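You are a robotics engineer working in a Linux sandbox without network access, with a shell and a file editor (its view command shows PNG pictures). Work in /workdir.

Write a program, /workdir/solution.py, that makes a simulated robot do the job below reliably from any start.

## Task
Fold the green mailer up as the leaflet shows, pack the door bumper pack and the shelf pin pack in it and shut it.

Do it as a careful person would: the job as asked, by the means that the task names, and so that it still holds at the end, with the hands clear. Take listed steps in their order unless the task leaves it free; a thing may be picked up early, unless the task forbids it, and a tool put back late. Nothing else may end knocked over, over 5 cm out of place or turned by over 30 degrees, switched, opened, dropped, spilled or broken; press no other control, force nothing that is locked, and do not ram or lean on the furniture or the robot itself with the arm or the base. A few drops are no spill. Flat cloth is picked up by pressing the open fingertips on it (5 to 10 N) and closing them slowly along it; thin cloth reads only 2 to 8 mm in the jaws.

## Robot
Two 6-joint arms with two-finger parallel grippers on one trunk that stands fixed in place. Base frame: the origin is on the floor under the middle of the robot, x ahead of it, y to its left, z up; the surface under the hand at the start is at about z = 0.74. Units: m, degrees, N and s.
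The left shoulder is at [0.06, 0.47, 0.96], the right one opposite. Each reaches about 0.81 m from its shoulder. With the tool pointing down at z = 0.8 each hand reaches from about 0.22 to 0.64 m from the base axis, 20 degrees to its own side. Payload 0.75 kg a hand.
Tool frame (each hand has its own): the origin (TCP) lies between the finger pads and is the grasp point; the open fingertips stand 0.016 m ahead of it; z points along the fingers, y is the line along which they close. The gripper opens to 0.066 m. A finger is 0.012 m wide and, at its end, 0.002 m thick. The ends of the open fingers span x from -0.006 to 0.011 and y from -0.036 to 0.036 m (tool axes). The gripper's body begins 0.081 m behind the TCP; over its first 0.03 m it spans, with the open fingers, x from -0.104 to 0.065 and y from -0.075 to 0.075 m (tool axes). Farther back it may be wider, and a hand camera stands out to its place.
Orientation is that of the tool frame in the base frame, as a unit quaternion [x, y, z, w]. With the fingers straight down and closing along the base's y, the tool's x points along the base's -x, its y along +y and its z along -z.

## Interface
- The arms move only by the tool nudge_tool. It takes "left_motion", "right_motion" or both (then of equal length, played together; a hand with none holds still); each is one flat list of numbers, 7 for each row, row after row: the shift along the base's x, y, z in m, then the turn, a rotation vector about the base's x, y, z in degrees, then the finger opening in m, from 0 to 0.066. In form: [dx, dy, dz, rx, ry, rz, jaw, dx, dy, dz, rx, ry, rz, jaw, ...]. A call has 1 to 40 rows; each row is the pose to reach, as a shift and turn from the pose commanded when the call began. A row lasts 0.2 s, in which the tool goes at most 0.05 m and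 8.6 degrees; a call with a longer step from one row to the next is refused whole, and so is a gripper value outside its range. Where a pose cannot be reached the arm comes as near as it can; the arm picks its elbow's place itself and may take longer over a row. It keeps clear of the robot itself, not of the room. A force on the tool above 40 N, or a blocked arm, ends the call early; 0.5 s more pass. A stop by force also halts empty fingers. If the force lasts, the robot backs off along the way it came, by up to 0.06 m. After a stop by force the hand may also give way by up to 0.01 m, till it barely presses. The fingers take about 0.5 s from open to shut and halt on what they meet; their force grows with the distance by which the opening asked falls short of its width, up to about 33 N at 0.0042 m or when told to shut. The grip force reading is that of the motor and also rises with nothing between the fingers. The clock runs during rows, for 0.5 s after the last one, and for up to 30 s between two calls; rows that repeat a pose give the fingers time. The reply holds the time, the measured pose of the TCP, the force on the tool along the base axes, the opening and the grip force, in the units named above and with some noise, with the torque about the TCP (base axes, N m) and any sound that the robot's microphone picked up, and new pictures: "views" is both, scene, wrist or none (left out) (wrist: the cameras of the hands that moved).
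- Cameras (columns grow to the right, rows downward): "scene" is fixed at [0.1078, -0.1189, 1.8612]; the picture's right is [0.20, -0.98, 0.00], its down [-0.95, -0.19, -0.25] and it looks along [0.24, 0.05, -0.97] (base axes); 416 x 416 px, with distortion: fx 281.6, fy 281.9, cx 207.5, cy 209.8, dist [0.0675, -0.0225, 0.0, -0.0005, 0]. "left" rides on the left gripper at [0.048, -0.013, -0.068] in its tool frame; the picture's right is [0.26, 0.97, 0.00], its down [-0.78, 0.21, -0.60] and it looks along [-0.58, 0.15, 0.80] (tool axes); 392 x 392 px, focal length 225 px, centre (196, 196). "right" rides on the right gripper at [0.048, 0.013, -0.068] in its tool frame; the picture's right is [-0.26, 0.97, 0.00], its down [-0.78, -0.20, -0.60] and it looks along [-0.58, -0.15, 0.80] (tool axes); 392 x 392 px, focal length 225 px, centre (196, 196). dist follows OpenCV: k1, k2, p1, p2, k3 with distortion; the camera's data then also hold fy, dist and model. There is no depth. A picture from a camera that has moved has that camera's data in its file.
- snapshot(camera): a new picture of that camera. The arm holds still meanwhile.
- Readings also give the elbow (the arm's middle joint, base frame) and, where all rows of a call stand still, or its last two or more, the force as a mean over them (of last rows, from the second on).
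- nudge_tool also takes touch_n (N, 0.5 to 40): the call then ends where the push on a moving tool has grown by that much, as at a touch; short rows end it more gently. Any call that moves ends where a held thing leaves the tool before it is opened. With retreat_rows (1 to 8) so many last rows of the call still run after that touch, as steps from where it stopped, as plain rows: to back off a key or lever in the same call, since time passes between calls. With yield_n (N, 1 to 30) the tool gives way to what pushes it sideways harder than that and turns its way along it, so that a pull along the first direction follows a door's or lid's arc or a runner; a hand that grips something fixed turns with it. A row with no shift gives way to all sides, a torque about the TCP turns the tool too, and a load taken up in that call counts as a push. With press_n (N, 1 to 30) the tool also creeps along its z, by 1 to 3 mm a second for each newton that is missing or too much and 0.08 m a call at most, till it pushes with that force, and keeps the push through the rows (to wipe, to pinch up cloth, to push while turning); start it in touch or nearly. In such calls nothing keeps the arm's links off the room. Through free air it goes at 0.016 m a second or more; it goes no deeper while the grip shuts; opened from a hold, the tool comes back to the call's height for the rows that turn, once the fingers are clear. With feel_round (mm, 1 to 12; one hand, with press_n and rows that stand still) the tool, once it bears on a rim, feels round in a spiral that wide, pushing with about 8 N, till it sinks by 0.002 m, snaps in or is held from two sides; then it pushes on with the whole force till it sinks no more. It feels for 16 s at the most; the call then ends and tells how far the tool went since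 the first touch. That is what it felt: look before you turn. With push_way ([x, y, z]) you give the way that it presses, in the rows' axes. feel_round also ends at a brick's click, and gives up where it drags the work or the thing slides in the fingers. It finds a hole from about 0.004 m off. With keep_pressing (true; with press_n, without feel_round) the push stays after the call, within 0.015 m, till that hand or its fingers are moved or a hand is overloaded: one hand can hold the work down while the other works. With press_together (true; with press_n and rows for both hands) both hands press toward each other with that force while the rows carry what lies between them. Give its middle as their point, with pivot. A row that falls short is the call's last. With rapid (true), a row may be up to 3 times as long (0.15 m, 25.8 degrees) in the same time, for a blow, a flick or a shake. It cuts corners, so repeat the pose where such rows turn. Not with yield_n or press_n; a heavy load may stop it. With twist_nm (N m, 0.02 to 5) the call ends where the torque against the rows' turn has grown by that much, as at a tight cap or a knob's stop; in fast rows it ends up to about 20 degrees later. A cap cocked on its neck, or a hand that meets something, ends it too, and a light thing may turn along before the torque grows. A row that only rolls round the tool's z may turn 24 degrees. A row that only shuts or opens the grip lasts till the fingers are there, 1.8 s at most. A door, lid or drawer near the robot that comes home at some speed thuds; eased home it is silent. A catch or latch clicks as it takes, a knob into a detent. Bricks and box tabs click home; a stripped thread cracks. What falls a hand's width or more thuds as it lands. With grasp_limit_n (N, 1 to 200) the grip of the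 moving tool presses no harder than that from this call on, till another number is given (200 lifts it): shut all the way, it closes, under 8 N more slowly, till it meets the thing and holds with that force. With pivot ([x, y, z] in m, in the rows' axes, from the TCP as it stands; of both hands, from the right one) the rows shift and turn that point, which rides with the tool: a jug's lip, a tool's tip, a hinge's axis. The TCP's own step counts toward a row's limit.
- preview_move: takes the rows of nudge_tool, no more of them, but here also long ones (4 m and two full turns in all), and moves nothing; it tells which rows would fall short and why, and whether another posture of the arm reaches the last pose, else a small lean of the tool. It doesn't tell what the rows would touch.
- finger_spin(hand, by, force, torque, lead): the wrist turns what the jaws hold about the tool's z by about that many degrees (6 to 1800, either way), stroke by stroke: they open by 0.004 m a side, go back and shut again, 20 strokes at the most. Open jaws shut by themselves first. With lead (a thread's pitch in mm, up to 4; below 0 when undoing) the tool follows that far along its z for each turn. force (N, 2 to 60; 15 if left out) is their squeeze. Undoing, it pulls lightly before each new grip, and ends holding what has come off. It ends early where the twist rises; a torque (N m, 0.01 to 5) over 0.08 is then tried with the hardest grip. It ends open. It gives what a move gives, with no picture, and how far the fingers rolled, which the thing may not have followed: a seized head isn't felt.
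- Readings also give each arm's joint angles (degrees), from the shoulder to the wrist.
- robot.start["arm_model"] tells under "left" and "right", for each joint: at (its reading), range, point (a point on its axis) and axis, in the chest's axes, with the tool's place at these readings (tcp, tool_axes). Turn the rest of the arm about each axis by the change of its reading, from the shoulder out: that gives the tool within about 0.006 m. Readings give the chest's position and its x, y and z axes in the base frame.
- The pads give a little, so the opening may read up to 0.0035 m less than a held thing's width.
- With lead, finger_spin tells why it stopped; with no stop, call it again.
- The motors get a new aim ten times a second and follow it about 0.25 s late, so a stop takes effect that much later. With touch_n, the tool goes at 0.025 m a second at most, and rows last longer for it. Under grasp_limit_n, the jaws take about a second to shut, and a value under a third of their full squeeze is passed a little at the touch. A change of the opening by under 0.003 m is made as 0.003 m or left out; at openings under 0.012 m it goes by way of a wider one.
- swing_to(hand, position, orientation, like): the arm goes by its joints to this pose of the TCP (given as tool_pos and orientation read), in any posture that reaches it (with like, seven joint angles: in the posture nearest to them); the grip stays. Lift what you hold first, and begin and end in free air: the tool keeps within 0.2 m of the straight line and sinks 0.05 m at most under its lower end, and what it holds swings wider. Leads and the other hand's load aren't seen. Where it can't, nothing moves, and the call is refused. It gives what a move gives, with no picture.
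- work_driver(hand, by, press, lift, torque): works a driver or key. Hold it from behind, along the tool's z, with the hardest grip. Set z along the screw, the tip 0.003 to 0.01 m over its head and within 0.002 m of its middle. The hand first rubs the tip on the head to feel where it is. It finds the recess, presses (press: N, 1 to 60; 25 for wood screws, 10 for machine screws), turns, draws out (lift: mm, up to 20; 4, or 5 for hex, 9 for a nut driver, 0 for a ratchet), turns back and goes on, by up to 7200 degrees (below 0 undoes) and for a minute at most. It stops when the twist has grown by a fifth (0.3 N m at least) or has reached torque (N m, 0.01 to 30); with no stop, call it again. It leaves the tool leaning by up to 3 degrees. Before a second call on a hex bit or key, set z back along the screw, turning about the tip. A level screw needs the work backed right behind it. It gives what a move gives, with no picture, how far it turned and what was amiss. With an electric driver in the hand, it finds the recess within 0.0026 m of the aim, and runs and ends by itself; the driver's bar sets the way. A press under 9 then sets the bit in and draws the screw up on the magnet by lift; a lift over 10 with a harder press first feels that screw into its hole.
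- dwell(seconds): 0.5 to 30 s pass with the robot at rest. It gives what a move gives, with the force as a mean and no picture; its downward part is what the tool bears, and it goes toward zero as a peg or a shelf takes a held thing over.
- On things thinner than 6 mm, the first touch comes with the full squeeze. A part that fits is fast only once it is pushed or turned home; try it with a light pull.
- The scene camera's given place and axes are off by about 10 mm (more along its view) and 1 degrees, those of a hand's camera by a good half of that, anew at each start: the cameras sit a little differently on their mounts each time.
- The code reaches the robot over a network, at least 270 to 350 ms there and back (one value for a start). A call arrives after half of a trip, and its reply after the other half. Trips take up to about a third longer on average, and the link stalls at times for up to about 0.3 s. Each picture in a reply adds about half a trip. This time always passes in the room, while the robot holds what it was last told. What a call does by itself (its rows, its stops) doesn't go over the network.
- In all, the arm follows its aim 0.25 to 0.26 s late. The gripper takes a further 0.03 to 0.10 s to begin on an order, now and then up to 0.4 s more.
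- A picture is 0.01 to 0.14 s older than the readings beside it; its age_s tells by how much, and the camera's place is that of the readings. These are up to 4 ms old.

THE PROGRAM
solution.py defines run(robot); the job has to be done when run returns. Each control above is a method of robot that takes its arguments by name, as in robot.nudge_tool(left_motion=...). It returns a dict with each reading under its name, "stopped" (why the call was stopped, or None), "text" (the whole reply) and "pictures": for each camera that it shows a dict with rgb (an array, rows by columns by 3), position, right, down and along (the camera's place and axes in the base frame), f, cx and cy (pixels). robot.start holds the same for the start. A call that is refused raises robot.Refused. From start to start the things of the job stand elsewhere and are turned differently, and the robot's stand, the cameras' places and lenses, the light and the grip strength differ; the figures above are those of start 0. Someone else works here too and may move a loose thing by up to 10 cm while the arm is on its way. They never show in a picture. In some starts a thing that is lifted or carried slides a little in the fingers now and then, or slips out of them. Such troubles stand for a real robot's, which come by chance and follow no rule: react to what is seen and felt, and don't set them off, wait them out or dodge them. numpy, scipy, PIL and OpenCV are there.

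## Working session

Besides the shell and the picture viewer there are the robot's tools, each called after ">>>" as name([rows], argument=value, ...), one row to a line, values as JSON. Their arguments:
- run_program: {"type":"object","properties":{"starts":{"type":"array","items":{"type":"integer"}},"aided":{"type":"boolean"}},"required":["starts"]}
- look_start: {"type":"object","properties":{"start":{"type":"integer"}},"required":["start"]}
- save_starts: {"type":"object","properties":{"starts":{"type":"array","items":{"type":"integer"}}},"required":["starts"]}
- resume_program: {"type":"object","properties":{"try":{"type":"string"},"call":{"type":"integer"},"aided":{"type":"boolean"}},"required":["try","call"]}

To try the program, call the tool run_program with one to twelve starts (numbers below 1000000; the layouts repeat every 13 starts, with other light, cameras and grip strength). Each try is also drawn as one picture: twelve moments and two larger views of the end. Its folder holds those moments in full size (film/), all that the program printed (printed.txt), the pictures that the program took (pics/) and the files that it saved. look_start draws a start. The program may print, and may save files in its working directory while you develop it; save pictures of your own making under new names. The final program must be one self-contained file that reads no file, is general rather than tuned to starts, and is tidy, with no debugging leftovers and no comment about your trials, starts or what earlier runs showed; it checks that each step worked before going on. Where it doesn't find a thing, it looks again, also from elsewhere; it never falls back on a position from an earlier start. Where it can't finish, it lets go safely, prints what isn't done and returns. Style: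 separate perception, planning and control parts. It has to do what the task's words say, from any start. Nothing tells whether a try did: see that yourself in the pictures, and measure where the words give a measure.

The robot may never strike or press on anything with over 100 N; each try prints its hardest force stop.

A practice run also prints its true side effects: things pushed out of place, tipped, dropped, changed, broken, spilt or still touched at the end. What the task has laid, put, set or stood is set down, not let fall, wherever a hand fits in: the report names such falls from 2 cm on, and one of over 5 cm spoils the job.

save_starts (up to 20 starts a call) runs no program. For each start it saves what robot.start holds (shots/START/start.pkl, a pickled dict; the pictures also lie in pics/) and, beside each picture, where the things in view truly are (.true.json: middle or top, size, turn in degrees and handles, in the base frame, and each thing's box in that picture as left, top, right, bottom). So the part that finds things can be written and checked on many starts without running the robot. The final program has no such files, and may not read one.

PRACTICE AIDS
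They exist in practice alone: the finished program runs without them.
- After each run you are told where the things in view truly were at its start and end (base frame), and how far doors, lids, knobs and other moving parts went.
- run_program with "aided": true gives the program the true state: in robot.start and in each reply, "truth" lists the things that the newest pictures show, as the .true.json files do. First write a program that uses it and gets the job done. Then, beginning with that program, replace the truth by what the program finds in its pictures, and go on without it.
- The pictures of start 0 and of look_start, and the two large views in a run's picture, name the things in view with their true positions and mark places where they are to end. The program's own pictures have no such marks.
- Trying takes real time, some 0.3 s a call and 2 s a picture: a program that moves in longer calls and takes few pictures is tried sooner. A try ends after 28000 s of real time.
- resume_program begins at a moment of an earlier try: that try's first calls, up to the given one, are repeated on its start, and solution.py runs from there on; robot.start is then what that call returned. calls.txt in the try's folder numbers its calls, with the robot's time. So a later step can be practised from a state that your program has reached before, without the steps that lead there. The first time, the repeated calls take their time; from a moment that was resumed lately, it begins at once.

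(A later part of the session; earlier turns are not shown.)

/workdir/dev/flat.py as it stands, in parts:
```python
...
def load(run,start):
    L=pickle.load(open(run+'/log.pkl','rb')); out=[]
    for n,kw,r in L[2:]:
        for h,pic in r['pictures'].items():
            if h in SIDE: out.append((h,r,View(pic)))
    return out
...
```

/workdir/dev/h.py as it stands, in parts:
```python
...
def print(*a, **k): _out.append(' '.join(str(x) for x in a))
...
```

>>> run_program(starts=[13,14,15,16,18,19], aided=true)

```text
start 13: the program ran to its end; ended at 237 s after 88 calls; force stops 1, the hardest at 40 N; side effects: spares is still touched; spares front is still touched; picture: runs/048_start13/film.png
truly, at the start (base frame, m): green mailer middle [0.355, 0.027, 0.741], turned -66.0 degrees; door bumper pack middle [0.399, -0.295, 0.749], turned 178.0 degrees; green mailer inside top [0.359, 0.029, 0.743], turned -66.0 degrees; shelf pin pack middle [0.365, 0.353, 0.749], turned 111.0 degrees; green mailer left back ear middle [0.388, 0.184, 0.741], turned to 0.0 degrees (shut 90.0, open 0.0); green mailer front wall middle [0.269, -0.012, 0.741], turned to 0.0 degrees (shut 90.0, open 0.0); green mailer left wall top middle [0.285, 0.182, 0.741], turned to 0.0 degrees (shut 90.0, open 0.0); green mailer left inner wall middle [0.271, 0.213, 0.741], turned to 0.0 degrees (shut 90.0, open 0.0); green mailer left outer wall middle [0.3, 0.15, 0.741], turned to 0.0 degrees (shut 90.0, open 0.0); green mailer right front ear middle [0.323, -0.129, 0.741], turned to -0.0 degrees (shut 90.0, open 0.0); green mailer left lid wing middle [0.481, 0.211, 0.741], turned to 0.0 degrees (shut 90.0, open 0.0); green mailer right outer wall middle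 [0.411, -0.095, 0.741], turned to 0.0 degrees (shut 90.0, open 0.0); green mailer right wall top middle [0.425, -0.127, 0.741], turned to 0.0 degrees (shut 90.0, open 0.0); green mailer back wall middle [0.442, 0.067, 0.741], turned to -0.0 degrees (shut 90.0, open 0.0); green mailer left front ear middle [0.216, 0.106, 0.741], turned to -0.0 degrees (shut 90.0, open 0.0); green mailer right inner wall middle [0.44, -0.158, 0.741], turned to 0.0 degrees (shut 90.0, open 0.0)
truly, at the end (base frame, m): green mailer middle [0.419, 0.086, 0.741], turned -78.0 degrees; door bumper pack middle [0.362, -0.373, 0.749], turned -180.0 degrees; green mailer inside top [0.423, 0.087, 0.743], turned -78.0 degrees; shelf pin pack middle [0.339, 0.451, 0.749], turned -180.0 degrees; green mailer front wall middle [0.381, 0.078, 0.76], turned to 143.2 degrees (shut 90.0, open 0.0); green mailer back wall middle [0.513, 0.105, 0.742], turned to 0.0 degrees (shut 90.0, open 0.0); green mailer right front ear middle [0.401, -0.048, 0.767], turned to -18.4 degrees (shut 90.0, open 0.0); green mailer left outer wall middle [0.391, 0.218, 0.742], turned to 0.2 degrees (shut 90.0, open 0.0); green mailer right outer wall middle [0.447, -0.046, 0.742], turned to 0.1 degrees (shut 90.0, open 0.0); green mailer left back ear middle [0.485, 0.231, 0.742], turned to 0.1 degrees (shut 90.0, open 0.0); green mailer left front ear middle [0.349, 0.201, 0.767], turned to -18.4 degrees (shut 90.0, open 0.0); green mailer left wall top middle [0.384, 0.252, 0.742], turned to 0.2 degrees (shut 90.0, open 0.0); green mailer right wall top middle [0.454, -0.08, 0.742], turned to 0.1 degrees (shut 90.0, open 0.0); green mailer right back ear middle [0.538, -0.021, 0.742], turned to 0.1 degrees (shut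 90.0, open 0.0); green mailer lid middle [0.604, 0.125, 0.742], turned to -0.0 degrees (shut 90.0, open 0.0); green mailer left inner wall middle [0.377, 0.286, 0.742], turned to 0.0 degrees (shut 90.0, open 0.0)
truly, parts that move: green mailer left back ear turns from 90 (shut) to 0 (open) degrees: 0 at the start, 0 to 0.1 on the way, 0.1 at the end; green mailer front wall turns from 90 (shut) to 0 (open) degrees: 0 at the start, 0 to 143.5 on the way, 143.2 at the end; green mailer left wall top turns from 90 (shut) to 0 (open) degrees: 0 at the start, 0 to 0.2 on the way, 0.2 at the end; green mailer left inner wall turns from 90 (shut) to 0 (open) degrees: 0 at the start, 0 to 0 on the way, 0 at the end; green mailer left outer wall turns from 90 (shut) to 0 (open) degrees: 0 at the start, 0 to 0.2 on the way, 0.2 at the end; green mailer right front ear turns from 90 (shut) to 0 (open) degrees: -0 at the start, -19 to -0 on the way, -18.4 at the end; green mailer left lid wing turns from 90 (shut) to 0 (open) degrees: 0 at the start, 0 to 0 on the way, 0 at the end; green mailer right outer wall turns from 90 (shut) to 0 (open) degrees: 0 at the start, 0 to 0.1 on the way, 0.1 at the end

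start 14: the program ran to its end; ended at 120 s after 37 calls; force stops 0; side effects: spares pins is still touched; picture: runs/048_start14/film.png
truly, at the start (base frame, m): green mailer middle [0.271, 0.039, 0.741], turned -101.0 degrees; door bumper pack middle [0.37, -0.211, 0.749], turned 131.0 degrees; green mailer inside top [0.275, 0.039, 0.743], turned -101.0 degrees; shelf pin pack middle [0.575, 0.235, 0.749], turned -8.0 degrees; green mailer right lid wing middle [0.436, -0.11, 0.741], turned to 0.0 degrees (shut 90.0, open 0.0); green mailer right back ear middle [0.339, -0.105, 0.741], turned to 0.0 degrees (shut 90.0, open 0.0); green mailer right wall top middle [0.239, -0.128, 0.741], turned to 0.0 degrees (shut 90.0, open 0.0); green mailer right outer wall middle [0.245, -0.093, 0.741], turned to 0.0 degrees (shut 90.0, open 0.0); green mailer right inner wall middle [0.232, -0.161, 0.741], turned to 0.0 degrees (shut 90.0, open 0.0); green mailer lid middle [0.457, 0.003, 0.741], turned to -0.0 degrees (shut 90.0, open 0.0); green mailer back wall middle [0.365, 0.021, 0.741], turned to -0.0 degrees (shut 90.0, open 0.0); green mailer tuck flap middle [0.545, -0.014, 0.741], turned to -0.0 degrees (shut 90.0, open 0.0); green mailer left inner wall middle [0.309, 0.24, 0.741], turned to 0.0 degrees (shut 90.0, open 0.0); green mailer left wall top middle [0.303, 0.206, 0.741], turned to 0.0 degrees (shut 90.0, open 0.0); green mailer left outer wall middle [0.296, 0.172, 0.741], turned to 0.0 degrees (shut 90.0, open 0.0); green mailer left back ear middle [0.388, 0.148, 0.741], turned to 0.0 degrees (shut 90.0, open 0.0)
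truly, at the end (base frame, m): green mailer middle [0.271, 0.039, 0.741], turned -101.0 degrees; door bumper pack middle [0.37, -0.211, 0.749], turned 131.0 degrees; green mailer inside top [0.275, 0.039, 0.743], turned -101.0 degrees; shelf pin pack middle [0.575, 0.234, 0.749], turned -8.0 degrees; green mailer left lid wing middle [0.48, 0.117, 0.741], turned to 0.0 degrees (shut 90.0, open 0.0); green mailer left back ear middle [0.388, 0.148, 0.741], turned to 0.0 degrees (shut 90.0, open 0.0); green mailer tuck flap middle [0.545, -0.014, 0.741], turned to -0.0 degrees (shut 90.0, open 0.0); green mailer lid middle [0.457, 0.003, 0.741], turned to -0.0 degrees (shut 90.0, open 0.0); green mailer left inner wall middle [0.309, 0.24, 0.741], turned to 0.0 degrees (shut 90.0, open 0.0); green mailer left wall top middle [0.303, 0.206, 0.741], turned to 0.0 degrees (shut 90.0, open 0.0); green mailer right wall top middle [0.239, -0.128, 0.741], turned to 0.0 degrees (shut 90.0, open 0.0); green mailer left outer wall middle [0.296, 0.172, 0.741], turned to 0.0 degrees (shut 90.0, open 0.0); green mailer right outer wall middle [0.245, -0.093, 0.741], turned to 0.0 degrees (shut 90.0, open 0.0); green mailer right inner wall middle [0.232, -0.161, 0.741], turned to 0.0 degrees (shut 90.0, open 0.0); green mailer right front ear middle [0.154, -0.069, 0.741], turned to -0.0 degrees (shut 90.0, open 0.0); green mailer back wall middle [0.365, 0.021, 0.741], turned to -0.0 degrees (shut 90.0, open 0.0)
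truly, parts that move: green mailer right lid wing turns from 90 (shut) to 0 (open) degrees: 0 at the start, 0 to 0 on the way, 0 at the end; green mailer right back ear turns from 90 (shut) to 0 (open) degrees: 0 at the start, 0 to 0 on the way, 0 at the end; green mailer right wall top turns from 90 (shut) to 0 (open) degrees: 0 at the start, 0 to 0 on the way, 0 at the end; green mailer right outer wall turns from 90 (shut) to 0 (open) degrees: 0 at the start, 0 to 0 on the way, 0 at the end; green mailer right inner wall turns from 90 (shut) to 0 (open) degrees: 0 at the start, 0 to 0 on the way, 0 at the end; green mailer lid turns from 90 (shut) to 0 (open) degrees: -0 at the start, -0 to -0 on the way, -0 at the end; green mailer back wall turns from 90 (shut) to 0 (open) degrees: -0 at the start, -0 to -0 on the way, -0 at the end; green mailer tuck flap turns from 90 (shut) to 0 (open) degrees: -0 at the start, -0 to -0 on the way, -0 at the end

start 15: the program ran to its end; ended at 339 s after 133 calls; force stops 0; side effects: none; picture: runs/048_start15/film.png
truly, at the start (base frame, m): green mailer middle [0.391, 0.169, 0.741], turned -59.0 degrees; door bumper pack middle [0.458, -0.232, 0.749], turned -157.0 degrees; green mailer inside top [0.394, 0.171, 0.743], turned -59.0 degrees; shelf pin pack middle [0.522, 0.496, 0.749], turned 164.0 degrees; green mailer left outer wall middle [0.321, 0.284, 0.741], turned to 0.0 degrees (shut 90.0, open 0.0); green mailer right front ear middle [0.378, 0.01, 0.741], turned to -0.0 degrees (shut 90.0, open 0.0); green mailer left wall top middle [0.302, 0.314, 0.741], turned to 0.0 degrees (shut 90.0, open 0.0); green mailer left inner wall middle [0.285, 0.343, 0.741], turned to 0.0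 degrees (shut 90.0, open 0.0); green mailer left front ear middle [0.243, 0.229, 0.741], turned to -0.0 degrees (shut 90.0, open 0.0); green mailer left back ear middle [0.404, 0.328, 0.741], turned to 0.0 degrees (shut 90.0, open 0.0); green mailer front wall middle [0.31, 0.119, 0.741], turned to 0.0 degrees (shut 90.0, open 0.0); green mailer back wall middle [0.473, 0.219, 0.741], turned to -0.0 degrees (shut 90.0, open 0.0); green mailer right outer wall middle [0.461, 0.054, 0.741], turned to 0.0 degrees (shut 90.0, open 0.0); green mailer right wall top middle [0.48, 0.024, 0.741], turned to 0.0 degrees (shut 90.0, open 0.0); green mailer right inner wall middle [0.497, -0.005, 0.741], turned to 0.0 degrees (shut 90.0, open 0.0); green mailer left lid wing middle [0.493, 0.367, 0.741], turned to 0.0 degrees (shut 90.0, open 0.0)
truly, at the end (base frame, m): green mailer middle [0.345, 0.04, 0.742], turned -88.0 degrees; door bumper pack middle [0.356, -0.376, 0.749], turned 179.0 degrees; green mailer inside top [0.349, 0.04, 0.743], turned -88.0 degrees; shelf pin pack middle [0.522, 0.496, 0.749], turned 164.0 degrees; green mailer right front ear middle [0.269, -0.089, 0.77], turned to -26.7 degrees (shut 90.0, open 0.0); green mailer left front ear middle [0.26, 0.162, 0.77], turned to -26.3 degrees (shut 90.0, open 0.0); green mailer left wall top middle [0.339, 0.209, 0.742], turned to 0.2 degrees (shut 90.0, open 0.0); green mailer left outer wall middle [0.34, 0.175, 0.742], turned to -0.0 degrees (shut 90.0, open 0.0); green mailer right wall top middle [0.351, -0.13, 0.742], turned to 0.1 degrees (shut 90.0, open 0.0); green mailer left inner wall middle [0.337, 0.244, 0.742], turned to 0.0 degrees (shut 90.0, open 0.0); green mailer right outer wall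 middle [0.35, -0.095, 0.742], turned to -0.0 degrees (shut 90.0, open 0.0); green mailer right inner wall middle [0.353, -0.164, 0.742], turned to 0.0 degrees (shut 90.0, open 0.0); green mailer front wall middle [0.277, 0.037, 0.773], turned to 82.8 degrees (shut 90.0, open 0.0); green mailer left back ear middle [0.434, 0.172, 0.742], turned to 0.0 degrees (shut 90.0, open 0.0); green mailer right back ear middle [0.444, -0.085, 0.742], turned to 0.0 degrees (shut 90.0, open 0.0); green mailer back wall middle [0.441, 0.043, 0.742], turned to -0.0 degrees (shut 90.0, open 0.0)
truly, parts that move: green mailer left outer wall turns from 90 (shut) to 0 (open) degrees: 0 at the start, 0 to 0 on the way, -0 at the end; green mailer right front ear turns from 90 (shut) to 0 (open) degrees: -0 at the start, -50.2 to -0 on the way, -26.7 at the end; green mailer left wall top turns from 90 (shut) to 0 (open) degrees: 0 at the start, 0 to 0.2 on the way, 0.2 at the end; green mailer left inner wall turns from 90 (shut) to 0 (open) degrees: 0 at the start, 0 to 0 on the way, 0 at the end; green mailer left front ear turns from 90 (shut) to 0 (open) degrees: -0 at the start, -50.2 to -0 on the way, -26.3 at the end; green mailer left back ear turns from 90 (shut) to 0 (open) degrees: 0 at the start, 0 to 0 on the way, 0 at the end; green mailer front wall turns from 90 (shut) to 0 (open) degrees: 0 at the start, 0 to 152.4 on the way, 82.8 at the end; green mailer back wall turns from 90 (shut) to 0 (open) degrees: -0 at the start, -0 to -0 on the way, -0 at the end

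start 16: the program ran to its end; ended at 151 s after 48 calls; force stops 1, the hardest at 40 N; side effects: spares right side is still touched; picture: runs/048_start16/film.png
truly, at the start (base frame, m): green mailer middle [0.32, -0.081, 0.741], turned -81.0 degrees; door bumper pack middle [0.381, -0.388, 0.749], turned 30.0 degrees; green mailer inside top [0.324, -0.081, 0.743], turned -81.0 degrees; shelf pin pack middle [0.485, 0.216, 0.749], turned -20.0 degrees; green mailer left outer wall middle [0.298, 0.052, 0.741], turned to 0.0 degrees (shut 90.0, open 0.0); green mailer left wall top middle [0.293, 0.086, 0.741], turned to 0.0 degrees (shut 90.0, open 0.0); green mailer left back ear middle [0.392, 0.061, 0.741], turned to 0.0 degrees (shut 90.0, open 0.0); green mailer left inner wall middle [0.287, 0.12, 0.741], turned to 0.0 degrees (shut 90.0, open 0.0); green mailer left front ear middle [0.206, 0.031, 0.741], turned to -0.0 degrees (shut 90.0, open 0.0); green mailer left lid wing middle [0.49, 0.063, 0.741], turned to 0.0 degrees (shut 90.0, open 0.0); green mailer back wall middle [0.414, -0.066, 0.741], turned to -0.0 degrees (shut 90.0, open 0.0); green mailer right inner wall middle [0.352, -0.283, 0.741], turned to 0.0 degrees (shut 90.0, open 0.0); green mailer right wall top middle [0.347, -0.249, 0.741], turned to 0.0 degrees (shut 90.0, open 0.0); green mailer front wall middle [0.226, -0.096, 0.741], turned to 0.0 degrees (shut 90.0, open 0.0); green mailer lid middle [0.507, -0.051, 0.741], turned to -0.0 degrees (shut 90.0, open 0.0); green mailer right outer wall middle [0.341, -0.215, 0.741], turned to 0.0 degrees (shut 90.0, open 0.0)
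truly, at the end (base frame, m): green mailer middle [0.346, 0.074, 0.741], turned -78.0 degrees; door bumper pack middle [0.381, -0.388, 0.749], turned 30.0 degrees; green mailer inside top [0.35, 0.075, 0.743], turned -78.0 degrees; shelf pin pack middle [0.331, 0.45, 0.749], turned 0.0 degrees; green mailer left outer wall middle [0.317, 0.206, 0.741], turned to 0.0 degrees (shut 90.0, open 0.0); green mailer right outer wall middle [0.375, -0.058, 0.741], turned to -0.0 degrees (shut 90.0, open 0.0); green mailer left wall top middle [0.31, 0.24, 0.742], turned to 0.2 degrees (shut 90.0, open 0.0); green mailer right wall top middle [0.382, -0.092, 0.742], turned to 0.2 degrees (shut 90.0, open 0.0); green mailer left back ear middle [0.41, 0.22, 0.742], turned to 0.0 degrees (shut 90.0, open 0.0); green mailer right front ear middle [0.281, -0.071, 0.742], turned to 0.0 degrees (shut 90.0, open 0.0); green mailer left inner wall middle [0.302, 0.274, 0.742], turned to 0.0 degrees (shut 90.0, open 0.0); green mailer right inner wall middle [0.389, -0.125, 0.742], turned to 0.0 degrees (shut 90.0, open 0.0); green mailer left front ear middle [0.226, 0.18, 0.742], turned to 0.0 degrees (shut 90.0, open 0.0); green mailer right back ear middle [0.465, -0.031, 0.742], turned to 0.1 degrees (shut 90.0, open 0.0); green mailer front wall middle [0.253, 0.054, 0.742], turned to 0.0 degrees (shut 90.0, open 0.0); green mailer back wall middle [0.439, 0.095, 0.741], turned to -0.0 degrees (shut 90.0, open 0.0)
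truly, parts that move: green mailer left outer wall turns from 90 (shut) to 0 (open) degrees: 0 at the start, 0 to 0 on the way, 0 at the end; green mailer left wall top turns from 90 (shut) to 0 (open) degrees: 0 at the start, 0 to 0.2 on the way, 0.2 at the end; green mailer left back ear turns from 90 (shut) to 0 (open) degrees: 0 at the start, 0 to 0 on the way, 0 at the end; green mailer left inner wall turns from 90 (shut) to 0 (open) degrees: 0 at the start, 0 to 0 on the way, 0 at the end; green mailer left front ear turns from 90 (shut) to 0 (open) degrees: -0 at the start, -0 to -0 on the way, 0 at the end; green mailer left lid wing turns from 90 (shut) to 0 (open) degrees: 0 at the start, 0 to 0 on the way, 0 at the end; green mailer back wall turns from 90 (shut) to 0 (open) degrees: -0 at the start, -0 to -0 on the way, -0 at the end; green mailer right inner wall turns from 90 (shut) to 0 (open) degrees: 0 at the start, 0 to 0 on the way, 0 at the end

start 18: the program ran to its end; ended at 931 s after 342 calls; force stops 0; side effects: spares is still touched; spares left side is still touched; spares left inner is still touched; picture: runs/048_start18/film.png
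truly, at the start (base frame, m): green mailer middle [0.369, 0.167, 0.741], turned -81.0 degrees; door bumper pack middle [0.478, -0.191, 0.749], turned 8.0 degrees; green mailer inside top [0.373, 0.167, 0.743], turned -81.0 degrees; shelf pin pack middle [0.604, 0.4, 0.749], turned -91.0 degrees; green mailer right inner wall middle [0.401, -0.035, 0.741], turned to 0.0 degrees (shut 90.0, open 0.0); green mailer left wall top middle [0.342, 0.334, 0.741], turned to 0.0 degrees (shut 90.0, open 0.0); green mailer left outer wall middle [0.347, 0.3, 0.741], turned to 0.0 degrees (shut 90.0, open 0.0); green mailer right wall top middle [0.396, -0.001, 0.741], turned to 0.0 degrees (shut 90.0, open 0.0); green mailer left inner wall middle [0.336, 0.368, 0.741], turned to 0.0 degrees (shut 90.0, open 0.0); green mailer right outer wall middle [0.39, 0.033, 0.741], turned to 0.0 degrees (shut 90.0, open 0.0); green mailer right front ear middle [0.296, 0.025, 0.741], turned to -0.0 degrees (shut 90.0, open 0.0); green mailer left back ear middle [0.441, 0.308, 0.741], turned to 0.0 degrees (shut 90.0, open 0.0); green mailer left front ear middle [0.255, 0.279, 0.741], turned to -0.0 degrees (shut 90.0, open 0.0); green mailer right back ear middle [0.482, 0.054, 0.741], turned to 0.0 degrees (shut 90.0, open 0.0); green mailer left lid wing middle [0.539, 0.311, 0.741], turned to 0.0 degrees (shut 90.0, open 0.0); green mailer back wall middle [0.463, 0.182, 0.741], turned to -0.0 degrees (shut 90.0, open 0.0)
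truly, at the end (base frame, m): green mailer middle [0.366, 0.016, 0.741], turned -89.0 degrees; door bumper pack middle [0.361, -0.375, 0.749], turned 0.0 degrees; green mailer inside top [0.37, 0.016, 0.743], turned -89.0 degrees; shelf pin pack middle [0.341, 0.451, 0.749], turned 0.0 degrees; green mailer left inner wall middle [0.364, 0.101, 0.775], turned to 62.3 degrees (shut 90.0, open 0.0); green mailer left outer wall middle [0.364, 0.119, 0.773], turned to 89.4 degrees (shut 90.0, open 0.0); green mailer left wall top middle [0.364, 0.116, 0.804], turned to 96.4 degrees (shut 90.0, open 0.0); green mailer right inner wall middle [0.367, -0.081, 0.775], turned to 103.5 degrees (shut 90.0, open 0.0); green mailer back wall middle [0.432, 0.017, 0.773], turned to 85.7 degrees (shut 90.0, open 0.0); green mailer right outer wall middle [0.367, -0.088, 0.773], turned to 89.7 degrees (shut 90.0, open 0.0); green mailer front wall middle [0.302, 0.015, 0.773], turned to 91.1 degrees (shut 90.0, open 0.0); green mailer right wall top middle [0.367, -0.084, 0.805], turned to 75.6 degrees (shut 90.0, open 0.0); green mailer left lid wing middle [0.47, 0.133, 0.856], turned to 8.4 degrees (shut 90.0, open 0.0); green mailer lid middle [0.474, 0.017, 0.853], turned to -34.4 degrees (shut 90.0, open 0.0); green mailer right lid wing middle [0.476, -0.098, 0.854], turned to 0.1 degrees (shut 90.0, open 0.0); green mailer tuck flap middle [0.531, 0.018, 0.923], turned to -1.3 degrees (shut 90.0, open 0.0)
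truly, parts that move: green mailer right inner wall turns from 90 (shut) to 0 (open) degrees: 0 at the start, 0 to 110.7 on the way, 103.5 at the end; green mailer left wall top turns from 90 (shut) to 0 (open) degrees: 0 at the start, -0.5 to 96.4 on the way, 96.4 at the end; green mailer left outer wall turns from 90 (shut) to 0 (open) degrees: 0 at the start, 0 to 90.4 on the way, 89.4 at the end; green mailer right wall top turns from 90 (shut) to 0 (open) degrees: 0 at the start, -0.6 to 81.6 on the way, 75.6 at the end; green mailer left inner wall turns from 90 (shut) to 0 (open) degrees: 0 at the start, 0 to 62.5 on the way, 62.3 at the end; green mailer right outer wall turns from 90 (shut) to 0 (open) degrees: 0 at the start, -0.4 to 90.4 on the way, 89.7 at the end; green mailer right front ear turns from 90 (shut) to 0 (open) degrees: -0 at the start, -51.4 to 156.2 on the way, 89.6 at the end; green mailer left back ear turns from 90 (shut) to 0 (open) degrees: 0 at the start, -34.2 to 152.4 on the way, 89.5 at the end

start 19: the program ran to its end; ended at 1316 s after 470 calls; force stops 0; side effects: none; picture: runs/048_start19/film.png
truly, at the start (base frame, m): green mailer middle [0.291, -0.011, 0.741], turned -106.0 degrees; door bumper pack middle [0.417, -0.334, 0.749], turned 32.0 degrees; green mailer inside top [0.295, -0.012, 0.743], turned -106.0 degrees; shelf pin pack middle [0.58, 0.253, 0.749], turned -43.0 degrees; green mailer left outer wall middle [0.327, 0.119, 0.741], turned to 0.0 degrees (shut 90.0, open 0.0); green mailer left wall top middle [0.337, 0.152, 0.741], turned to 0.0 degrees (shut 90.0, open 0.0); green mailer left inner wall middle [0.346, 0.185, 0.741], turned to 0.0 degrees (shut 90.0,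 open 0.0); green mailer left front ear middle [0.235, 0.138, 0.741], turned to -0.0 degrees (shut 90.0, open 0.0); green mailer left back ear middle [0.417, 0.087, 0.741], turned to 0.0 degrees (shut 90.0, open 0.0); green mailer right back ear middle [0.348, -0.16, 0.741], turned to 0.0 degrees (shut 90.0, open 0.0); green mailer right lid wing middle [0.444, -0.174, 0.741], turned to 0.0 degrees (shut 90.0, open 0.0); green mailer front wall middle [0.199, 0.014, 0.741], turned to 0.0 degrees (shut 90.0, open 0.0); green mailer back wall middle [0.383, -0.037, 0.741], turned to -0.0 degrees (shut 90.0, open 0.0); green mailer right inner wall middle [0.236, -0.208, 0.741], turned to 0.0 degrees (shut 90.0, open 0.0); green mailer right wall top middle [0.246, -0.175, 0.741], turned to 0.0 degrees (shut 90.0, open 0.0); green mailer left lid wing middle [0.506, 0.049, 0.741], turned to 0.0 degrees (shut 90.0, open 0.0)
truly, at the end (base frame, m): green mailer middle [0.364, 0.017, 0.741], turned -90.0 degrees; door bumper pack middle [0.367, -0.018, 0.752], turned -179.0 degrees; shelf pin pack middle [0.366, 0.053, 0.752], turned 0.0 degrees; green mailer left lid wing middle [0.361, 0.104, 0.821], turned to 102.6 degrees (shut 90.0, open 0.0); green mailer right lid wing middle [0.361, -0.07, 0.821], turned to 102.6 degrees (shut 90.0, open 0.0); green mailer tuck flap middle [0.298, 0.017, 0.863], turned to 59.1 degrees (shut 90.0, open 0.0); green mailer left wall top middle [0.364, 0.117, 0.805], turned to 81.0 degrees (shut 90.0, open 0.0); green mailer right wall top middle [0.364, -0.083, 0.805], turned to 81.6 degrees (shut 90.0, open 0.0); green mailer lid middle [0.375, 0.017, 0.84], turned to 54.7 degrees (shut 90.0, open 0.0); green mailer left outer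 wall middle [0.364, 0.121, 0.773], turned to 89.6 degrees (shut 90.0, open 0.0); green mailer left inner wall middle [0.364, 0.114, 0.775], turned to 98.3 degrees (shut 90.0, open 0.0); green mailer right outer wall middle [0.364, -0.086, 0.773], turned to 89.6 degrees (shut 90.0, open 0.0); green mailer right inner wall middle [0.364, -0.079, 0.774], turned to 97.7 degrees (shut 90.0, open 0.0); green mailer front wall middle [0.3, 0.017, 0.773], turned to 91.0 degrees (shut 90.0, open 0.0); green mailer back wall middle [0.427, 0.017, 0.773], turned to 91.2 degrees (shut 90.0, open 0.0); mailer leaflet middle [0.625, -0.416, 0.873], turned -93.0 degrees
truly, parts that move: green mailer left outer wall turns from 90 (shut) to 0 (open) degrees: 0 at the start, 0 to 90.5 on the way, 89.6 at the end; green mailer left wall top turns from 90 (shut) to 0 (open) degrees: 0 at the start, 0 to 98 on the way, 81 at the end; green mailer left inner wall turns from 90 (shut) to 0 (open) degrees: 0 at the start, 0 to 99.9 on the way, 98.3 at the end; green mailer left front ear turns from 90 (shut) to 0 (open) degrees: -0 at the start, -53.4 to 154.4 on the way, 89.6 at the end; green mailer left back ear turns from 90 (shut) to 0 (open) degrees: 0 at the start, -41.5 to 148.4 on the way, 89.6 at the end; green mailer right back ear turns from 90 (shut) to 0 (open) degrees: 0 at the start, -41.5 to 150 on the way, 89.6 at the end; green mailer right lid wing turns from 90 (shut) to 0 (open) degrees: 0 at the start, 0 to 172 on the way, 102.6 at the end; green mailer front wall turns from 90 (shut) to 0 (open) degrees: 0 at the start, 0 to 153.4 on the way, 91 at the end
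```

```bash
cd /workdir; ls runs | tail -6; for r in $(ls runs | tail -6); do echo $r; tail -2 runs/$r/out.txt | cut -c1-260; done
```

```text
048_start13
048_start14
048_start15
048_start16
048_start18
048_start19
048_start13
87 TRUE @412 83 -77.8 front=15
1378, in run < 1116, in front_wall < 909, in move < 974, in _play <run_path>.Trouble: the move was cut short: stopped in row 30 (left hand): the force on the tool passed its limit at 40 N (the readings are from after the stop); the commanded pose is now the me
048_start14
32 PACK shelf true [575. 235. 749.] -8.0 0 seen (array([571., 240.]), 173)
1378, in run < 1066, in park_packs < 899, in move < 892, in path <run_path>.Trouble: the left hand cannot get to [340. 450. 757.]
048_start15
133 TRUE @344 40 -87.4 front=83 lfe=-26 rfe=-27
1378, in run < 1127, in back_wall < 1087, in drag <run_path>.Trouble: the mailer does not slide into place
048_start16
43 TRUE @324 -82 -81.1 
1378, in run < 1091, in place_blank < 1082, in drag < 909, in move < 974, in _play <run_path>.Trouble: the move was cut short: stopped in row 17 (left hand): the force on the tool passed its limit at 40 N (the readings are from after the stop); the commanded p
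048_start18
341 over @365 15 -89.1 front=91 back=85 lid=-34 lfe=90 lbe=90 lo=89.3 lt=91.8 li=55 lw=8 rfe=90 ro=89.7 rt=75.6 ri=103.5  | miss [0.8 0.3 1.7] F [-2.4 -2.4  3.4] op 33.8
1378, in run < 1225, in second_side < 1208, in lock_side < 909, in move < 974, in _play <run_path>.Slipped: the move was cut short: stopped in row 2 (left hand): the held thing left the tool; the commanded pose is now the measured one
048_start19
470 TRUE @367 11 -90.6 front=91 back=91 lid=55 tuck=59 lt=81.0 lw=103 rt=81.6 rw=103
== end call 470 t 1316
```

```bash
cd /workdir
for r in 19 18; do echo $r; cut -c1-230 runs/048_start$r/out.txt | tr -s ' ' | sed -E 's/\| miss/|m/; s/ TRUE//' | grep -v PACK | grep -v '^cal'; done
```

```text
19
== step 0 find the mailer call 0 t 0
== step 1 clear the packs away call 26 t 69
30 @294 -16 -105.9 
== step 2 bring the blank within reach call 50 t 154
53 @294 -16 -105.9 
63 @413 81 -83.2 
73 @412 87 -79.3 
== step 3 fold the front wall call 73 t 203
81 @413 86 -79.4 
87 @413 86 -79.4 front=6
93 @413 86 -79.2 front=23
98 held @413 86 -79.2 front=153 lfe=-53 rfe=-53 |m [ 6. 2.3 -1.1] F [ 5.5 -6.5 8.6] op 31.4
103 @413 86 -79.2 front=91 lfe=-28 rfe=-28
== step 4 fold the back wall call 103 t 280
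113 @353 43 -87.0 front=91 lfe=-28 rfe=-28
123 @341 36 -89.2 front=91 lfe=-28 rfe=-28
131 @341 36 -89.2 front=91 lfe=-28 rfe=-28
137 @341 36 -89.2 front=91 lfe=-28 lw=25 rfe=-28
139 pinched @341 36 -89.2 lw=45 |m [-0.9 1.7 3.3] F [-3.2 -2.9 5.8] op 1.7
148 118 @341 36 -89.2 front=90 back=103 lid=-14 lfe=-28 lw=2 rfe=-28 |m [-1.1 6.2 6.1] F [ 1.1 4.8 14.4] op 2.6
157 153 @341 36 -88.7 lid=-59 lfe=-28 lbe=-28 rbe=-28 |m [-0.7 2.2 4. ] F [-4.6 -1.4 19.6] op 1.7
161 held @341 36 -88.7 lid=-61 lfe=-28 lbe=-42 rbe=-42 |m [-1.2 1.6 4.1] F [-3.7 -0.8 14.1] op 1.7
167 @341 36 -88.7 front=90 back=88 lid=-36 lfe=-28 lbe=-20 lw=8 rfe=-28 rbe=-20
== step 5 fold the ears in call 167 t 445
177 @362 12 -90.9 front=90 back=80 lid=-35 lfe=-28 lbe=-20 lw=8 rfe=-28 rbe=-20
188 held @362 11 -90.9 front=90 back=76 lid=-35 lfe=-28 lbe=148 lw=8 rfe=-28 rbe=-20 |m [-0.1 2.5 2. ] F [-1.1 -1.7 2. ] op 0.0
197 held @362 11 -90.7 front=87 back=76 lid=-35 lfe=154 lbe=88 rfe=-28 rbe=-20 |m [ 2.2 -4.1 -0.3] F [-1.7 -1.3 1.7] op 0.0
203 @362 11 -90.9 front=86 back=76 lid=-35 lfe=92 lbe=88 lw=8 rfe=-28 rbe=-20
214 held @362 11 -90.9 front=86 back=74 lid=-35 lfe=92 lbe=88 rfe=-28 rbe=150 |m [0.6 3.4 1.4] F [ 1.6 -1.6 1.1] op 0.0
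223 held @363 12 -90.4 front=85 back=74 lfe=92 lbe=88 rfe=156 rbe=88 |m [-1.9 -4.6 -0.9] F [ 3.4 -1.5 1.2] op 0.0
229 @363 12 -90.4 front=85 back=74 lid=-35 lfe=92 lbe=88 lw=8 rfe=93 rbe=88
== step 6 fold the outer side walls call 229 t 633
238 @363 12 -90.4 front=85 back=74 lid=-35 lfe=92 lbe=88 lw=8 rfe=93 rbe=88
244 @363 12 -90.4 front=85 back=74 lid=-35 lfe=91 lbe=88 li=12 lw=8 rfe=93 rbe=88
249 held @363 12 -90.4 front=85 back=74 lid=-35 lfe=91 lbe=91 lo=90.5 lt=7 li=21 lw=8 rfe=93 rbe=88 |m [-0.8 0.4 0.9] F [-3. -2.1 1.8] op 66.0
255 @363 12 -90.4 front=85 back=74 lid=-35 lfe=91 lbe=88 lo=49 li=13 lw=8 rfe=93 rbe=88
264 @363 12 -90.4 front=85 back=74 lid=-35 lfe=91 lbe=88 lo=49 li=13 lw=8 rfe=93 rbe=88
270 @363 12 -90.4 front=85 back=74 lid=-35 lfe=91 lbe=88 lo=49 li=13 lw=8 rfe=93 rbe=88 rt=4 ri=4
275 held @363 12 -90.4 front=85 back=74 lid=-35 lfe=91 lbe=88 lo=49 rfe=97 rbe=92 ro=90.9 rt=15 ri=12 |m [-0. -0.6 -1.2] F [ 4.3 -2.9 1.1] op 66.0
281 @363 12 -90.4 front=85 back=74 lid=-35 lfe=91 lbe=88 lo=49 li=13 lw=8 rfe=93 rbe=88 ro=49 rt=6 ri=5
== step 7 stand the walls upright call 281 t 769
288 held @363 12 -90.1 front=92 lfe=91 lbe=92 lo=49 li=13 lw=8 rfe=90 rbe=88 ro=49 rt=6 ri=5 |m [-0.2 0.2 2.1] F [0.9 1.8 0. ] op 0.0
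292 @363 12 -90.2 front=92 back=74 lid=-36 lfe=91 lbe=88 lo=49 li=13 lw=8 rfe=90 rbe=88 ro=49 rt=6 ri=5
== step 8 lock the right side wall call 292 t 800
301 @364 12 -90.4 front=92 back=83 lid=-36 lfe=91 lbe=88 lo=49 li=13 lw=8 rfe=90 rbe=88 ro=49 rt=6 ri=5
305 over @364 12 -90.4 front=91 back=85 lid=-36 lfe=91 lbe=88 lo=49 rfe=90 rbe=91 ro=89.2 rt=91.6 ri=54 |m [-0. 0.7 2.5] F [ 2.7 -1.5 4.3] op 34.0
308 shut @364 12 -90.4 front=91 back=84 lid=-35 lfe=91 lbe=88 lo=49 rbe=90 ro=90.0 rt=69.8 ri=110.2 |m [1.5 1.1 0.7] F [-1.2 1.4 -5. ] op 8.3
 sound 309 04, 0.0001, 1.0]] heard: click, click
311 pulled @364 12 -90.4 front=91 back=87 lid=-35 lfe=91 lbe=88 lo=49 rbe=90 ro=89.7 rt=82.1 ri=98.3 |m [ 1.8 -0.9 -6.1] F [-2.3 2.1 10.9] op 8.9
318 @364 12 -90.4 front=91 back=88 lid=-35 lfe=91 lbe=88 lo=49 li=13 lw=8 rfe=90 rbe=90 ro=89.6 rt=81.6 ri=97.7
== step 9 lock the left side wall call 318 t 865
327 @364 12 -90.2 front=91 back=88 lid=-35 lfe=91 lbe=88 lo=49 li=13 lw=8 rfe=90 rbe=90 ro=89.6 rt=81.6 ri=97.7
331 over @364 12 -90.2 front=91 back=88 lfe=91 lbe=90 lo=88.8 lt=98.0 li=47 lw=8 rbe=90 ro=89.6 rt=81.6 ri=97.7 |m [0.3 1.5 2.1] F [-2.9 -1.7 1.9] op 34.7
334 shut @364 12 -90.2 front=91 back=88 lfe=90 lbe=90 lo=89.6 lt=72.7 li=99.9 lw=8 rbe=90 ro=89.6 rt=81.6 ri=97.7 |m [0.9 1.3 0.6] F [ 3.2 2.4 -2.6] op 13.9
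 sound 335 5, -0.0001, 1.0]] heard: click, click
337 pulled @364 11 -90.1 front=91 back=89 lfe=90 lbe=90 lo=90.0 lt=81.0 li=99.4 lw=8 rbe=90 ro=89.6 rt=81.6 ri=97.7 |m [-1.7 1.7 1.1] F [-0.3 -0. 20.5] op 8.6
344 @364 11 -90.3 front=91 back=89 lid=-35 lfe=90 lbe=90 lo=89.6 lt=80.9 li=98.4 lw=8 rfe=90 rbe=90 ro=89.6 rt=81.6 ri=97.7
== step 10 fold the tuck flap call 344 t 930
357 held @364 11 -90.3 front=91 back=89 lid=-34 tuck=124 lw=-19 rt=81.6 |m [ 2.2 -0.4 3.4] F [-1.4 -1.3 2.7] op 1.7
363 @364 11 -90.1 front=91 back=89 lid=-34 tuck=73 lt=80.9 lw=-4 rt=81.6
== step 11 fold the wings call 363 t 995
375 held @365 11 -90.4 front=91 back=89 lid=-36 tuck=73 lt=80.9 lw=172 rt=81.6 |m [-1. 2. 1.2] F [-3.2 -2. 3.5] op 7.9
382 @365 12 -90.4 front=91 back=89 lid=-36 tuck=73 lt=80.9 lw=103 rt=81.6
394 held @366 10 -90.2 front=91 back=90 lid=-36 tuck=73 lt=80.9 rt=81.6 rw=172 |m [0.8 1.6 0.8] F [ 4.1 -2.6 2.4] op 7.9
401 @366 10 -90.1 front=91 back=90 lid=-35 tuck=73 lt=81.0 lw=103 rt=81.6 rw=103
== step 12 pack call 401 t 1127
413 over @366 10 -90.2 front=91 back=90 lid=-35 tuck=73 lt=81.0 lw=103 rt=81.6 rw=103 |m [0. 0. 0.] F [-3.1 -3.5 -0.1] op 44.2
417 packed @366 10 -90.2 front=91 back=90 lid=-35 tuck=73 lt=81.0 lw=103 rt=81.6 rw=103 |m [0. 0. 0.] F [-0. 1.4 -1.7] op 53.1
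420 @366 10 -90.1 front=91 back=90 lid=-35 tuck=73 lt=81.0 lw=103 rt=81.6 rw=103
432 over @366 10 -90.0 front=91 back=90 lid=-35 tuck=73 lt=81.0 lw=103 rt=81.6 rw=103 |m [0. 0. 0.] F [ 4.2 -3.1 -0.4] op 48.8
436 packed @366 10 -90.0 front=91 back=90 lid=-35 tuck=73 lt=81.0 lw=103 rt=81.6 rw=103 |m [0. 0. 0.] F [-3.4 1.7 -1.5] op 57.8
439 @366 10 -90.1 front=91 back=90 lid=-35 tuck=73 lt=81.0 lw=103 rt=81.6 rw=103
== step 13 shut call 439 t 1216
452 lid @366 11 -90.2 front=90 lid=41 tuck=104 lt=81.0 lw=103 rt=81.6 rw=103 |m [ 1.3 -1.8 0.2] F [3. 1.3 1.3] op 38.0
454 lid @372 10 -92.1 front=90 lid=61 tuck=99 lt=81.0 lw=103 rt=81.6 rw=103 |m [ 1.1 -2.5 -0.9] F [ 0.9 -0.7 4.3] op 38.0
456 lid @373 11 -92.2 front=90 back=91 lid=76 tuck=82 lt=81.0 lw=103 rt=81.6 rw=103 |m [ 0.2 -0.6 -2.1] F [1. 0.4 4.3] op 38.0
458 lid @370 13 -91.4 front=90 back=91 lid=78 tuck=73 lt=81.0 lw=103 rt=81.6 rw=103 |m [-1.4 2.3 -2.6] F [-2.2 -0.2 2.1] op 61.1
460 lid @369 11 -91.2 front=91 back=91 lid=86 tuck=52 lt=81.0 lw=103 rt=81.6 rw=103 |m [0.7 4.6 6.2] F [-7.4 -3.8 16. ] op 64.7
466 @367 11 -90.6 front=91 back=91 lid=55 tuck=59 lt=81.0 lw=103 rt=81.6 rw=103
470 @367 11 -90.6 front=91 back=91 lid=55 tuck=59 lt=81.0 lw=103 rt=81.6 rw=103
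== end call 470 t 1316
18
== step 0 find the mailer call 0 t 0
== step 1 clear the packs away call 26 t 71
30 @368 166 -80.8 
== step 2 bring the blank within reach call 50 t 151
53 @368 166 -80.8 
63 @405 96 -79.1 
73 @413 88 -78.8 
== step 3 fold the front wall call 73 t 202
81 @413 87 -78.9 
87 @413 88 -78.6 front=2
93 @413 88 -78.6 front=21
98 held @414 88 -78.6 front=153 lfe=-51 rfe=-51 |m [3.3 0.2 1.1] F [ 3. -6.7 8.1] op 31.6
103 @414 88 -78.6 front=91 lfe=-27 rfe=-27
== step 4 fold the back wall call 103 t 279
113 @365 52 -84.9 front=88 lfe=-27 rfe=-27
123 @344 38 -88.1 front=88 lfe=-27 rfe=-27
133 @342 38 -88.3 front=88 lfe=-27 rfe=-27
141 @342 38 -88.4 front=88 lfe=-27 rfe=-27
147 @342 38 -88.4 front=88 lfe=-27 lw=27 rfe=-27
149 pinched @342 38 -88.3 lw=44 |m [-1.1 1.8 2.5] F [-1.9 -1.4 4.4] op 1.9
158 118 @342 38 -88.4 front=88 back=101 lid=-10 lfe=-27 lw=2 rfe=-27 |m [-2.2 6.8 6.7] F [ 0.9 6.2 15.3] op 3.2
167 153 @344 36 -86.7 lid=-58 lfe=-27 lbe=-27 rfe=-27 rbe=-27 |m [-0.1 1.7 3.5] F [-3.5 -0.3 19. ] op 1.9
171 held @344 36 -86.7 lid=-59 lfe=-27 lbe=-34 rfe=-27 rbe=-34 |m [-0.4 1.3 4.1] F [-3.4 -0.8 14.2] op 1.9
177 @344 36 -86.7 front=88 back=86 lid=-36 lfe=-27 lbe=-16 lw=8 rfe=-27 rbe=-16
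== step 5 fold the ears in call 177 t 466
187 @361 13 -90.0 front=88 back=79 lid=-34 lfe=-27 lbe=-16 lw=8 rfe=-27 rbe=-16
198 held @361 13 -90.0 front=88 back=74 lid=-34 lfe=-27 lbe=152 lw=8 rfe=-27 rbe=-16 |m [0.5 4.2 0.9] F [-2.3 -2. 1.5] op 0.0
207 held @362 12 -90.0 front=83 back=74 lid=-34 lfe=151 lbe=90 rfe=-27 |m [ 3. -3.5 -0.5] F [-1.8 -1.4 0.5] op 0.0
213 @362 12 -90.0 front=83 back=74 lid=-34 lfe=89 lbe=90 lw=8 rfe=-27 rbe=-16
224 held @362 12 -90.0 front=83 back=73 lid=-34 lfe=89 lbe=90 rfe=-27 rbe=152 |m [0.7 3.6 0.7] F [ 2.1 -2.2 1.3] op 0.0
233 held @363 14 -89.2 front=84 back=73 lid=-34 lfe=89 lbe=90 lw=8 rfe=156 |m [-2.4 -4.3 -0.5] F [ 2. -1.3 1.3] op 0.0
239 @363 14 -89.2 front=84 back=73 lid=-34 lfe=89 lbe=90 lw=8 rfe=92 rbe=90
== step 6 fold the outer side walls call 239 t 657
248 @364 15 -89.4 front=84 back=73 lid=-34 lfe=89 lbe=90 lw=8 rfe=92 rbe=90
254 @364 15 -89.4 front=84 back=73 lid=-34 lfe=89 lbe=90 li=13 lw=8 rfe=92 rbe=90
259 held @364 15 -89.4 front=84 back=73 lid=-34 lfe=90 lbe=91 lo=90.4 lt=7 li=23 lw=9 rfe=92 rbe=90 |m [ 0.8 0.7 -0.7] F [-3.5 -3.2 1.3] op 65.9
265 @364 15 -89.4 front=84 back=73 lid=-34 lfe=89 lbe=90 lo=49 li=14 lw=9 rfe=92 rbe=90
274 @364 15 -89.4 front=84 back=73 lid=-34 lfe=89 lbe=90 lo=49 li=14 lw=9 rfe=92 rbe=90
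280 @364 15 -89.4 front=84 back=73 lid=-34 lfe=89 lbe=90 lo=49 li=14 lw=9 rfe=92 rbe=90 ri=15
285 held @364 15 -89.4 front=84 back=73 lid=-34 lfe=89 lbe=90 lo=49 rfe=92 rbe=90 ro=89.8 rt=7 ri=25 |m [-0.5 -1.5 -0.4] F [ 1.3 -2.7 1.3] op 65.9
291 @364 14 -89.3 front=84 back=73 lid=-34 lfe=89 lbe=90 lo=49 li=14 lw=9 rfe=92 rbe=90 ro=48 ri=17
== step 7 stand the walls upright call 291 t 795
298 held @364 15 -89.1 front=92 back=92 lfe=89 lbe=92 lo=49 li=14 lw=8 rfe=89 rbe=90 ro=48 ri=17 |m [0.1 0.6 1.2] F [2.9 3.8 3. ] op 0.0
302 @364 15 -89.1 front=92 back=92 lid=-35 lfe=89 lbe=90 lo=49 li=14 lw=8 rfe=89 rbe=90 ro=48 ri=17
== step 8 lock the right side wall call 302 t 827
311 @365 15 -89.1 front=91 back=82 lid=-35 lfe=89 lbe=90 lo=49 li=14 lw=8 rfe=89 rbe=90 ro=48 ri=17
315 over @365 15 -89.1 front=91 back=84 lid=-35 lfe=89 lbe=90 lo=49 rfe=90 rbe=89 ro=88.3 rt=81.6 ri=66.1 |m [-0.4 0.9 2.5] F [ 3.2 -3.1 3.5] op 33.8
318 shut @365 15 -89.1 front=91 back=84 lid=-35 lfe=89 lbe=90 lo=49 rfe=90 ro=90.0 rt=69.4 ri=110.7 |m [0.6 1.2 0.4] F [-4.5 4. -5. ] op 8.4
321 pulled @364 15 -89.1 front=91 back=84 lid=-35 lfe=89 lbe=90 lo=49 rfe=90 ro=89.8 rt=75.9 ri=104.3 |m [ 0.8 -3.7 -8.1] F [-4.3 2.9 8.2] op 8.9
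328 @365 15 -89.1 front=91 back=84 lid=-35 lfe=89 lbe=90 lo=49 li=14 lw=8 rfe=90 rbe=89 ro=89.7 rt=75.6 ri=103.5
== step 9 lock the left side wall call 328 t 892
337 @365 15 -89.1 front=91 back=84 lid=-35 lfe=89 lbe=90 lo=49 li=14 lw=8 rfe=90 rbe=89 ro=89.7 rt=75.6 ri=103.5
341 over @365 15 -89.1 front=91 back=85 lid=-34 lfe=90 lbe=90 lo=89.3 lt=91.8 li=55 lw=8 rfe=90 ro=89.7 rt=75.6 ri=103.5 |m [0.8 0.3 1.7] F [-2.4 -2.4 3.4] op 33.8
1378, in run < 1225, in second_side < 1208, in lock_side < 909, in move < 974, in _play <run_path>.Slipped: the move was cut short: stopped in row 2 (left hand): the held thing left the tool; the commanded pose is now the measured
```

```bash
cd /workdir
python3 - <<'E'
import pickle,numpy as np
np.set_printoptions(precision=1,suppress=True,linewidth=200)
for r in ('048_start18','048_start13','048_start16'):
    L=[x for x in pickle.load(open('runs/%s/log.pkl'%r,'rb')) if x[0]!='snapshot']
    for n,kw,rr,i in L[-2:]:
        print(r,i,[k for k in kw],*[(h,np.round(1e3*np.array(rr[h+'_tool_pos']),1),rr[h+'_wrist_force'],rr[h+'_opening'],rr[h+'_grip_force']) for h in ('left','right')])
    print(rr['stopped'])
E
for r in 13 15 16 14; do echo $r; cut -c1-330 runs/048_start$r/out.txt | tr -s ' ' | sed -E 's/\| miss/|m/; s/ TRUE//' | grep -v '^==' | head -n -1; done
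```

```text
048_start18 339 ['left_motion'] ('left', array([362.9, 104. , 785.2]), [-2.4, 2.4, 3.4], 0.0338, 0.7) ('right', array([373.4, -18.3, 759.4]), [0.1, 0.1, 26.9], 0.0, 16.5)
048_start18 342 ['left_motion'] ('left', array([362.8, 108.7, 784.5]), [-0.2, 0.2, 1.3], 0.0254, 0.8) ('right', array([373.4, -18.3, 759.8]), [-1.5, -3.7, 4.7], 0.0, 16.8)
stopped in row 2 (left hand): the held thing left the tool; the commanded pose is now the measured one
048_start13 86 ['left_motion'] ('left', array([435.4, 122.3, 750.4]), [-0.8, -0.6, 26.0], 0.0, 22.0) ('right', array([324. ,  33.6, 781.1]), [-2.8, -5.1, 0.4], 0.0655, 0.0)
048_start13 88 ['right_motion'] ('left', array([434.9, 122.8, 751.4]), [-1.3, 1.2, 0.6], 0.0, 0.2) ('right', array([405.4,  49.3, 789.7]), [0.4, 3.3, 5.4], 0.031, 0.0)
stopped in row 30 (left hand): the force on the tool passed its limit at 40 N (the readings are from after the stop); the commanded pose is now the measured one
048_start16 47 ['left_motion', 'right_motion'] ('left', array([332.7,  50.3, 757.6]), [-1.1, 0.0, 6.1], 0.0, 20.2) ('right', array([ 309.9, -211.8,  758.2]), [-0.3, 0.8, 3.4], 0.0, 20.3)
048_start16 48 ['left_motion', 'right_motion'] ('left', array([345. , 209.1, 761.5]), [0.8, -0.5, -0.3], 0.0, 0.1) ('right', array([347.5, -47.3, 757.1]), [3.8, 4.8, 1.9], 0.0, 20.5)
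stopped in row 17 (left hand): the force on the tool passed its limit at 40 N (the readings are from after the stop); the commanded pose is now the measured one
13
cal [-0.4 -0.1 -0.4 2.5 1.6 -2.1 1.7 2.3 -0.2 -3. -1.4 5.6 0. 0.2 0.2] [ 0.5 -0.1 0.2 -1.3 -0. -3.6 -1.7 -2.3 0.3 1.4 -0.1 2.7 -0.3 -0. -0.1] scatter [1.9 0.8 1.6 0.8 1.3 0.7 1.4 1.3 3.2 1.9 2.7 1.2 3. 1.5] @352 25 -65.5 [(array([ 397. , -297.6]), -2), (array([362.8, 350.8]), 110)]
30 @352 25 -65.5 
32 PACK shelf true [365. 353. 749.] 111.0 0 seen (array([364., 351.]), 111)
42 PACK door true [ 399. -295. 749.] 178.0 0 seen (array([ 397., -298.]), -2)
53 @352 25 -65.5 
63 @401 73 -75.2 
73 @412 84 -78.0 
81 @412 83 -77.8 
87 @412 83 -77.8 front=15
15
cal [-0.8 -0.1 0.2 1.9 1.8 1.8 2.6 1.5 2.1 -1.7 -0.1 -4.7 0.6 0.2 -0.1] [ 0.7 0.1 -0.4 -1.1 -1.1 -0.6 -2.6 -1.5 -0.4 -4.7 -0.7 16.5 -0.1 -0.7 -0. ] scatter [1.2 1. 1.1 1.2 1.1 1.1 1.3 1.1 1.8 2. 2.1 1.6 2.1 0.8] @389 169 -58.2 [(array([ 458.3, -231.1]), 25), (array([517.3, 501.1]), 161)]
30 @389 169 -58.2 
32 PACK door true [ 458. -232. 749.] -157.0 0 seen (array([ 459., -232.]), 24)
43 @389 169 -58.2 
53 @415 97 -73.9 
63 @414 88 -77.4 
71 @414 88 -77.4 
77 @414 88 -77.4 front=6
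83 @414 88 -77.4 front=23
88 held @414 88 -77.4 front=152 lfe=-50 rfe=-50 |m [-0.9 0.8 4.4] F [ 2.2 -5.6 9.1] op 30.9
93 @413 88 -77.4 front=90 lfe=-26 rfe=-26
103 @361 53 -82.7 front=83 lfe=-26 rfe=-27
113 @355 46 -83.9 front=83 lfe=-26 rfe=-27
123 @352 43 -85.0 front=83 lfe=-26 rfe=-27
133 @344 40 -87.4 front=83 lfe=-26 rfe=-27
16
cal [ 0.8 -0. 0.1 -1.2 -2.6 -2.2 -0.9 1.5 1.2 -2. 1.3 -4. 0.2 0.5 0.1] [ 0.2 0.2 -0.5 -0.1 -0.3 -2.1 0.9 -1.5 0.2 -1.5 0.2 -1. -0.8 -0.2 -0.1] scatter [1.1 2. 2.2 0.8 1.1 0.7 1.3 1.3 0.9 2.2 1.4 1.5 0.8 1.6] @324 -82 -81.1 [(array([ 383.3, -386.4]), 28), (array([490.8, 215. ]), 158)]
30 @324 -82 -81.1 
32 PACK shelf true [485. 216. 749.] -20.0 0 seen (array([492., 215.]), 159)
43 @324 -82 -81.1 
14
cal [-0.1 -0.1 0.3 -1.1 0.9 -1.7 -1. 1.5 1.1 -4.4 -2.9 8.8 0. -0.1 0.2] [-0.7 -0. 0.2 3.9 -0.4 -3.3 1. -1.5 3.4 3.6 -5.8 3.7 -0.2 0.1 -0.1] scatter [0.5 1.2 1.8 3.4 1.3 5.1 1.1 1.7 1.4 1.3 1.6 1.4 1.5 2.5] @267 43 -100.7 [(array([ 367.6, -207.1]), 131), (array([570.8, 238.7]), 173)]
30 @267 43 -100.6 
32 PACK shelf true [575. 235. 749.] -8.0 0 seen (array([571., 240.]), 173)
```

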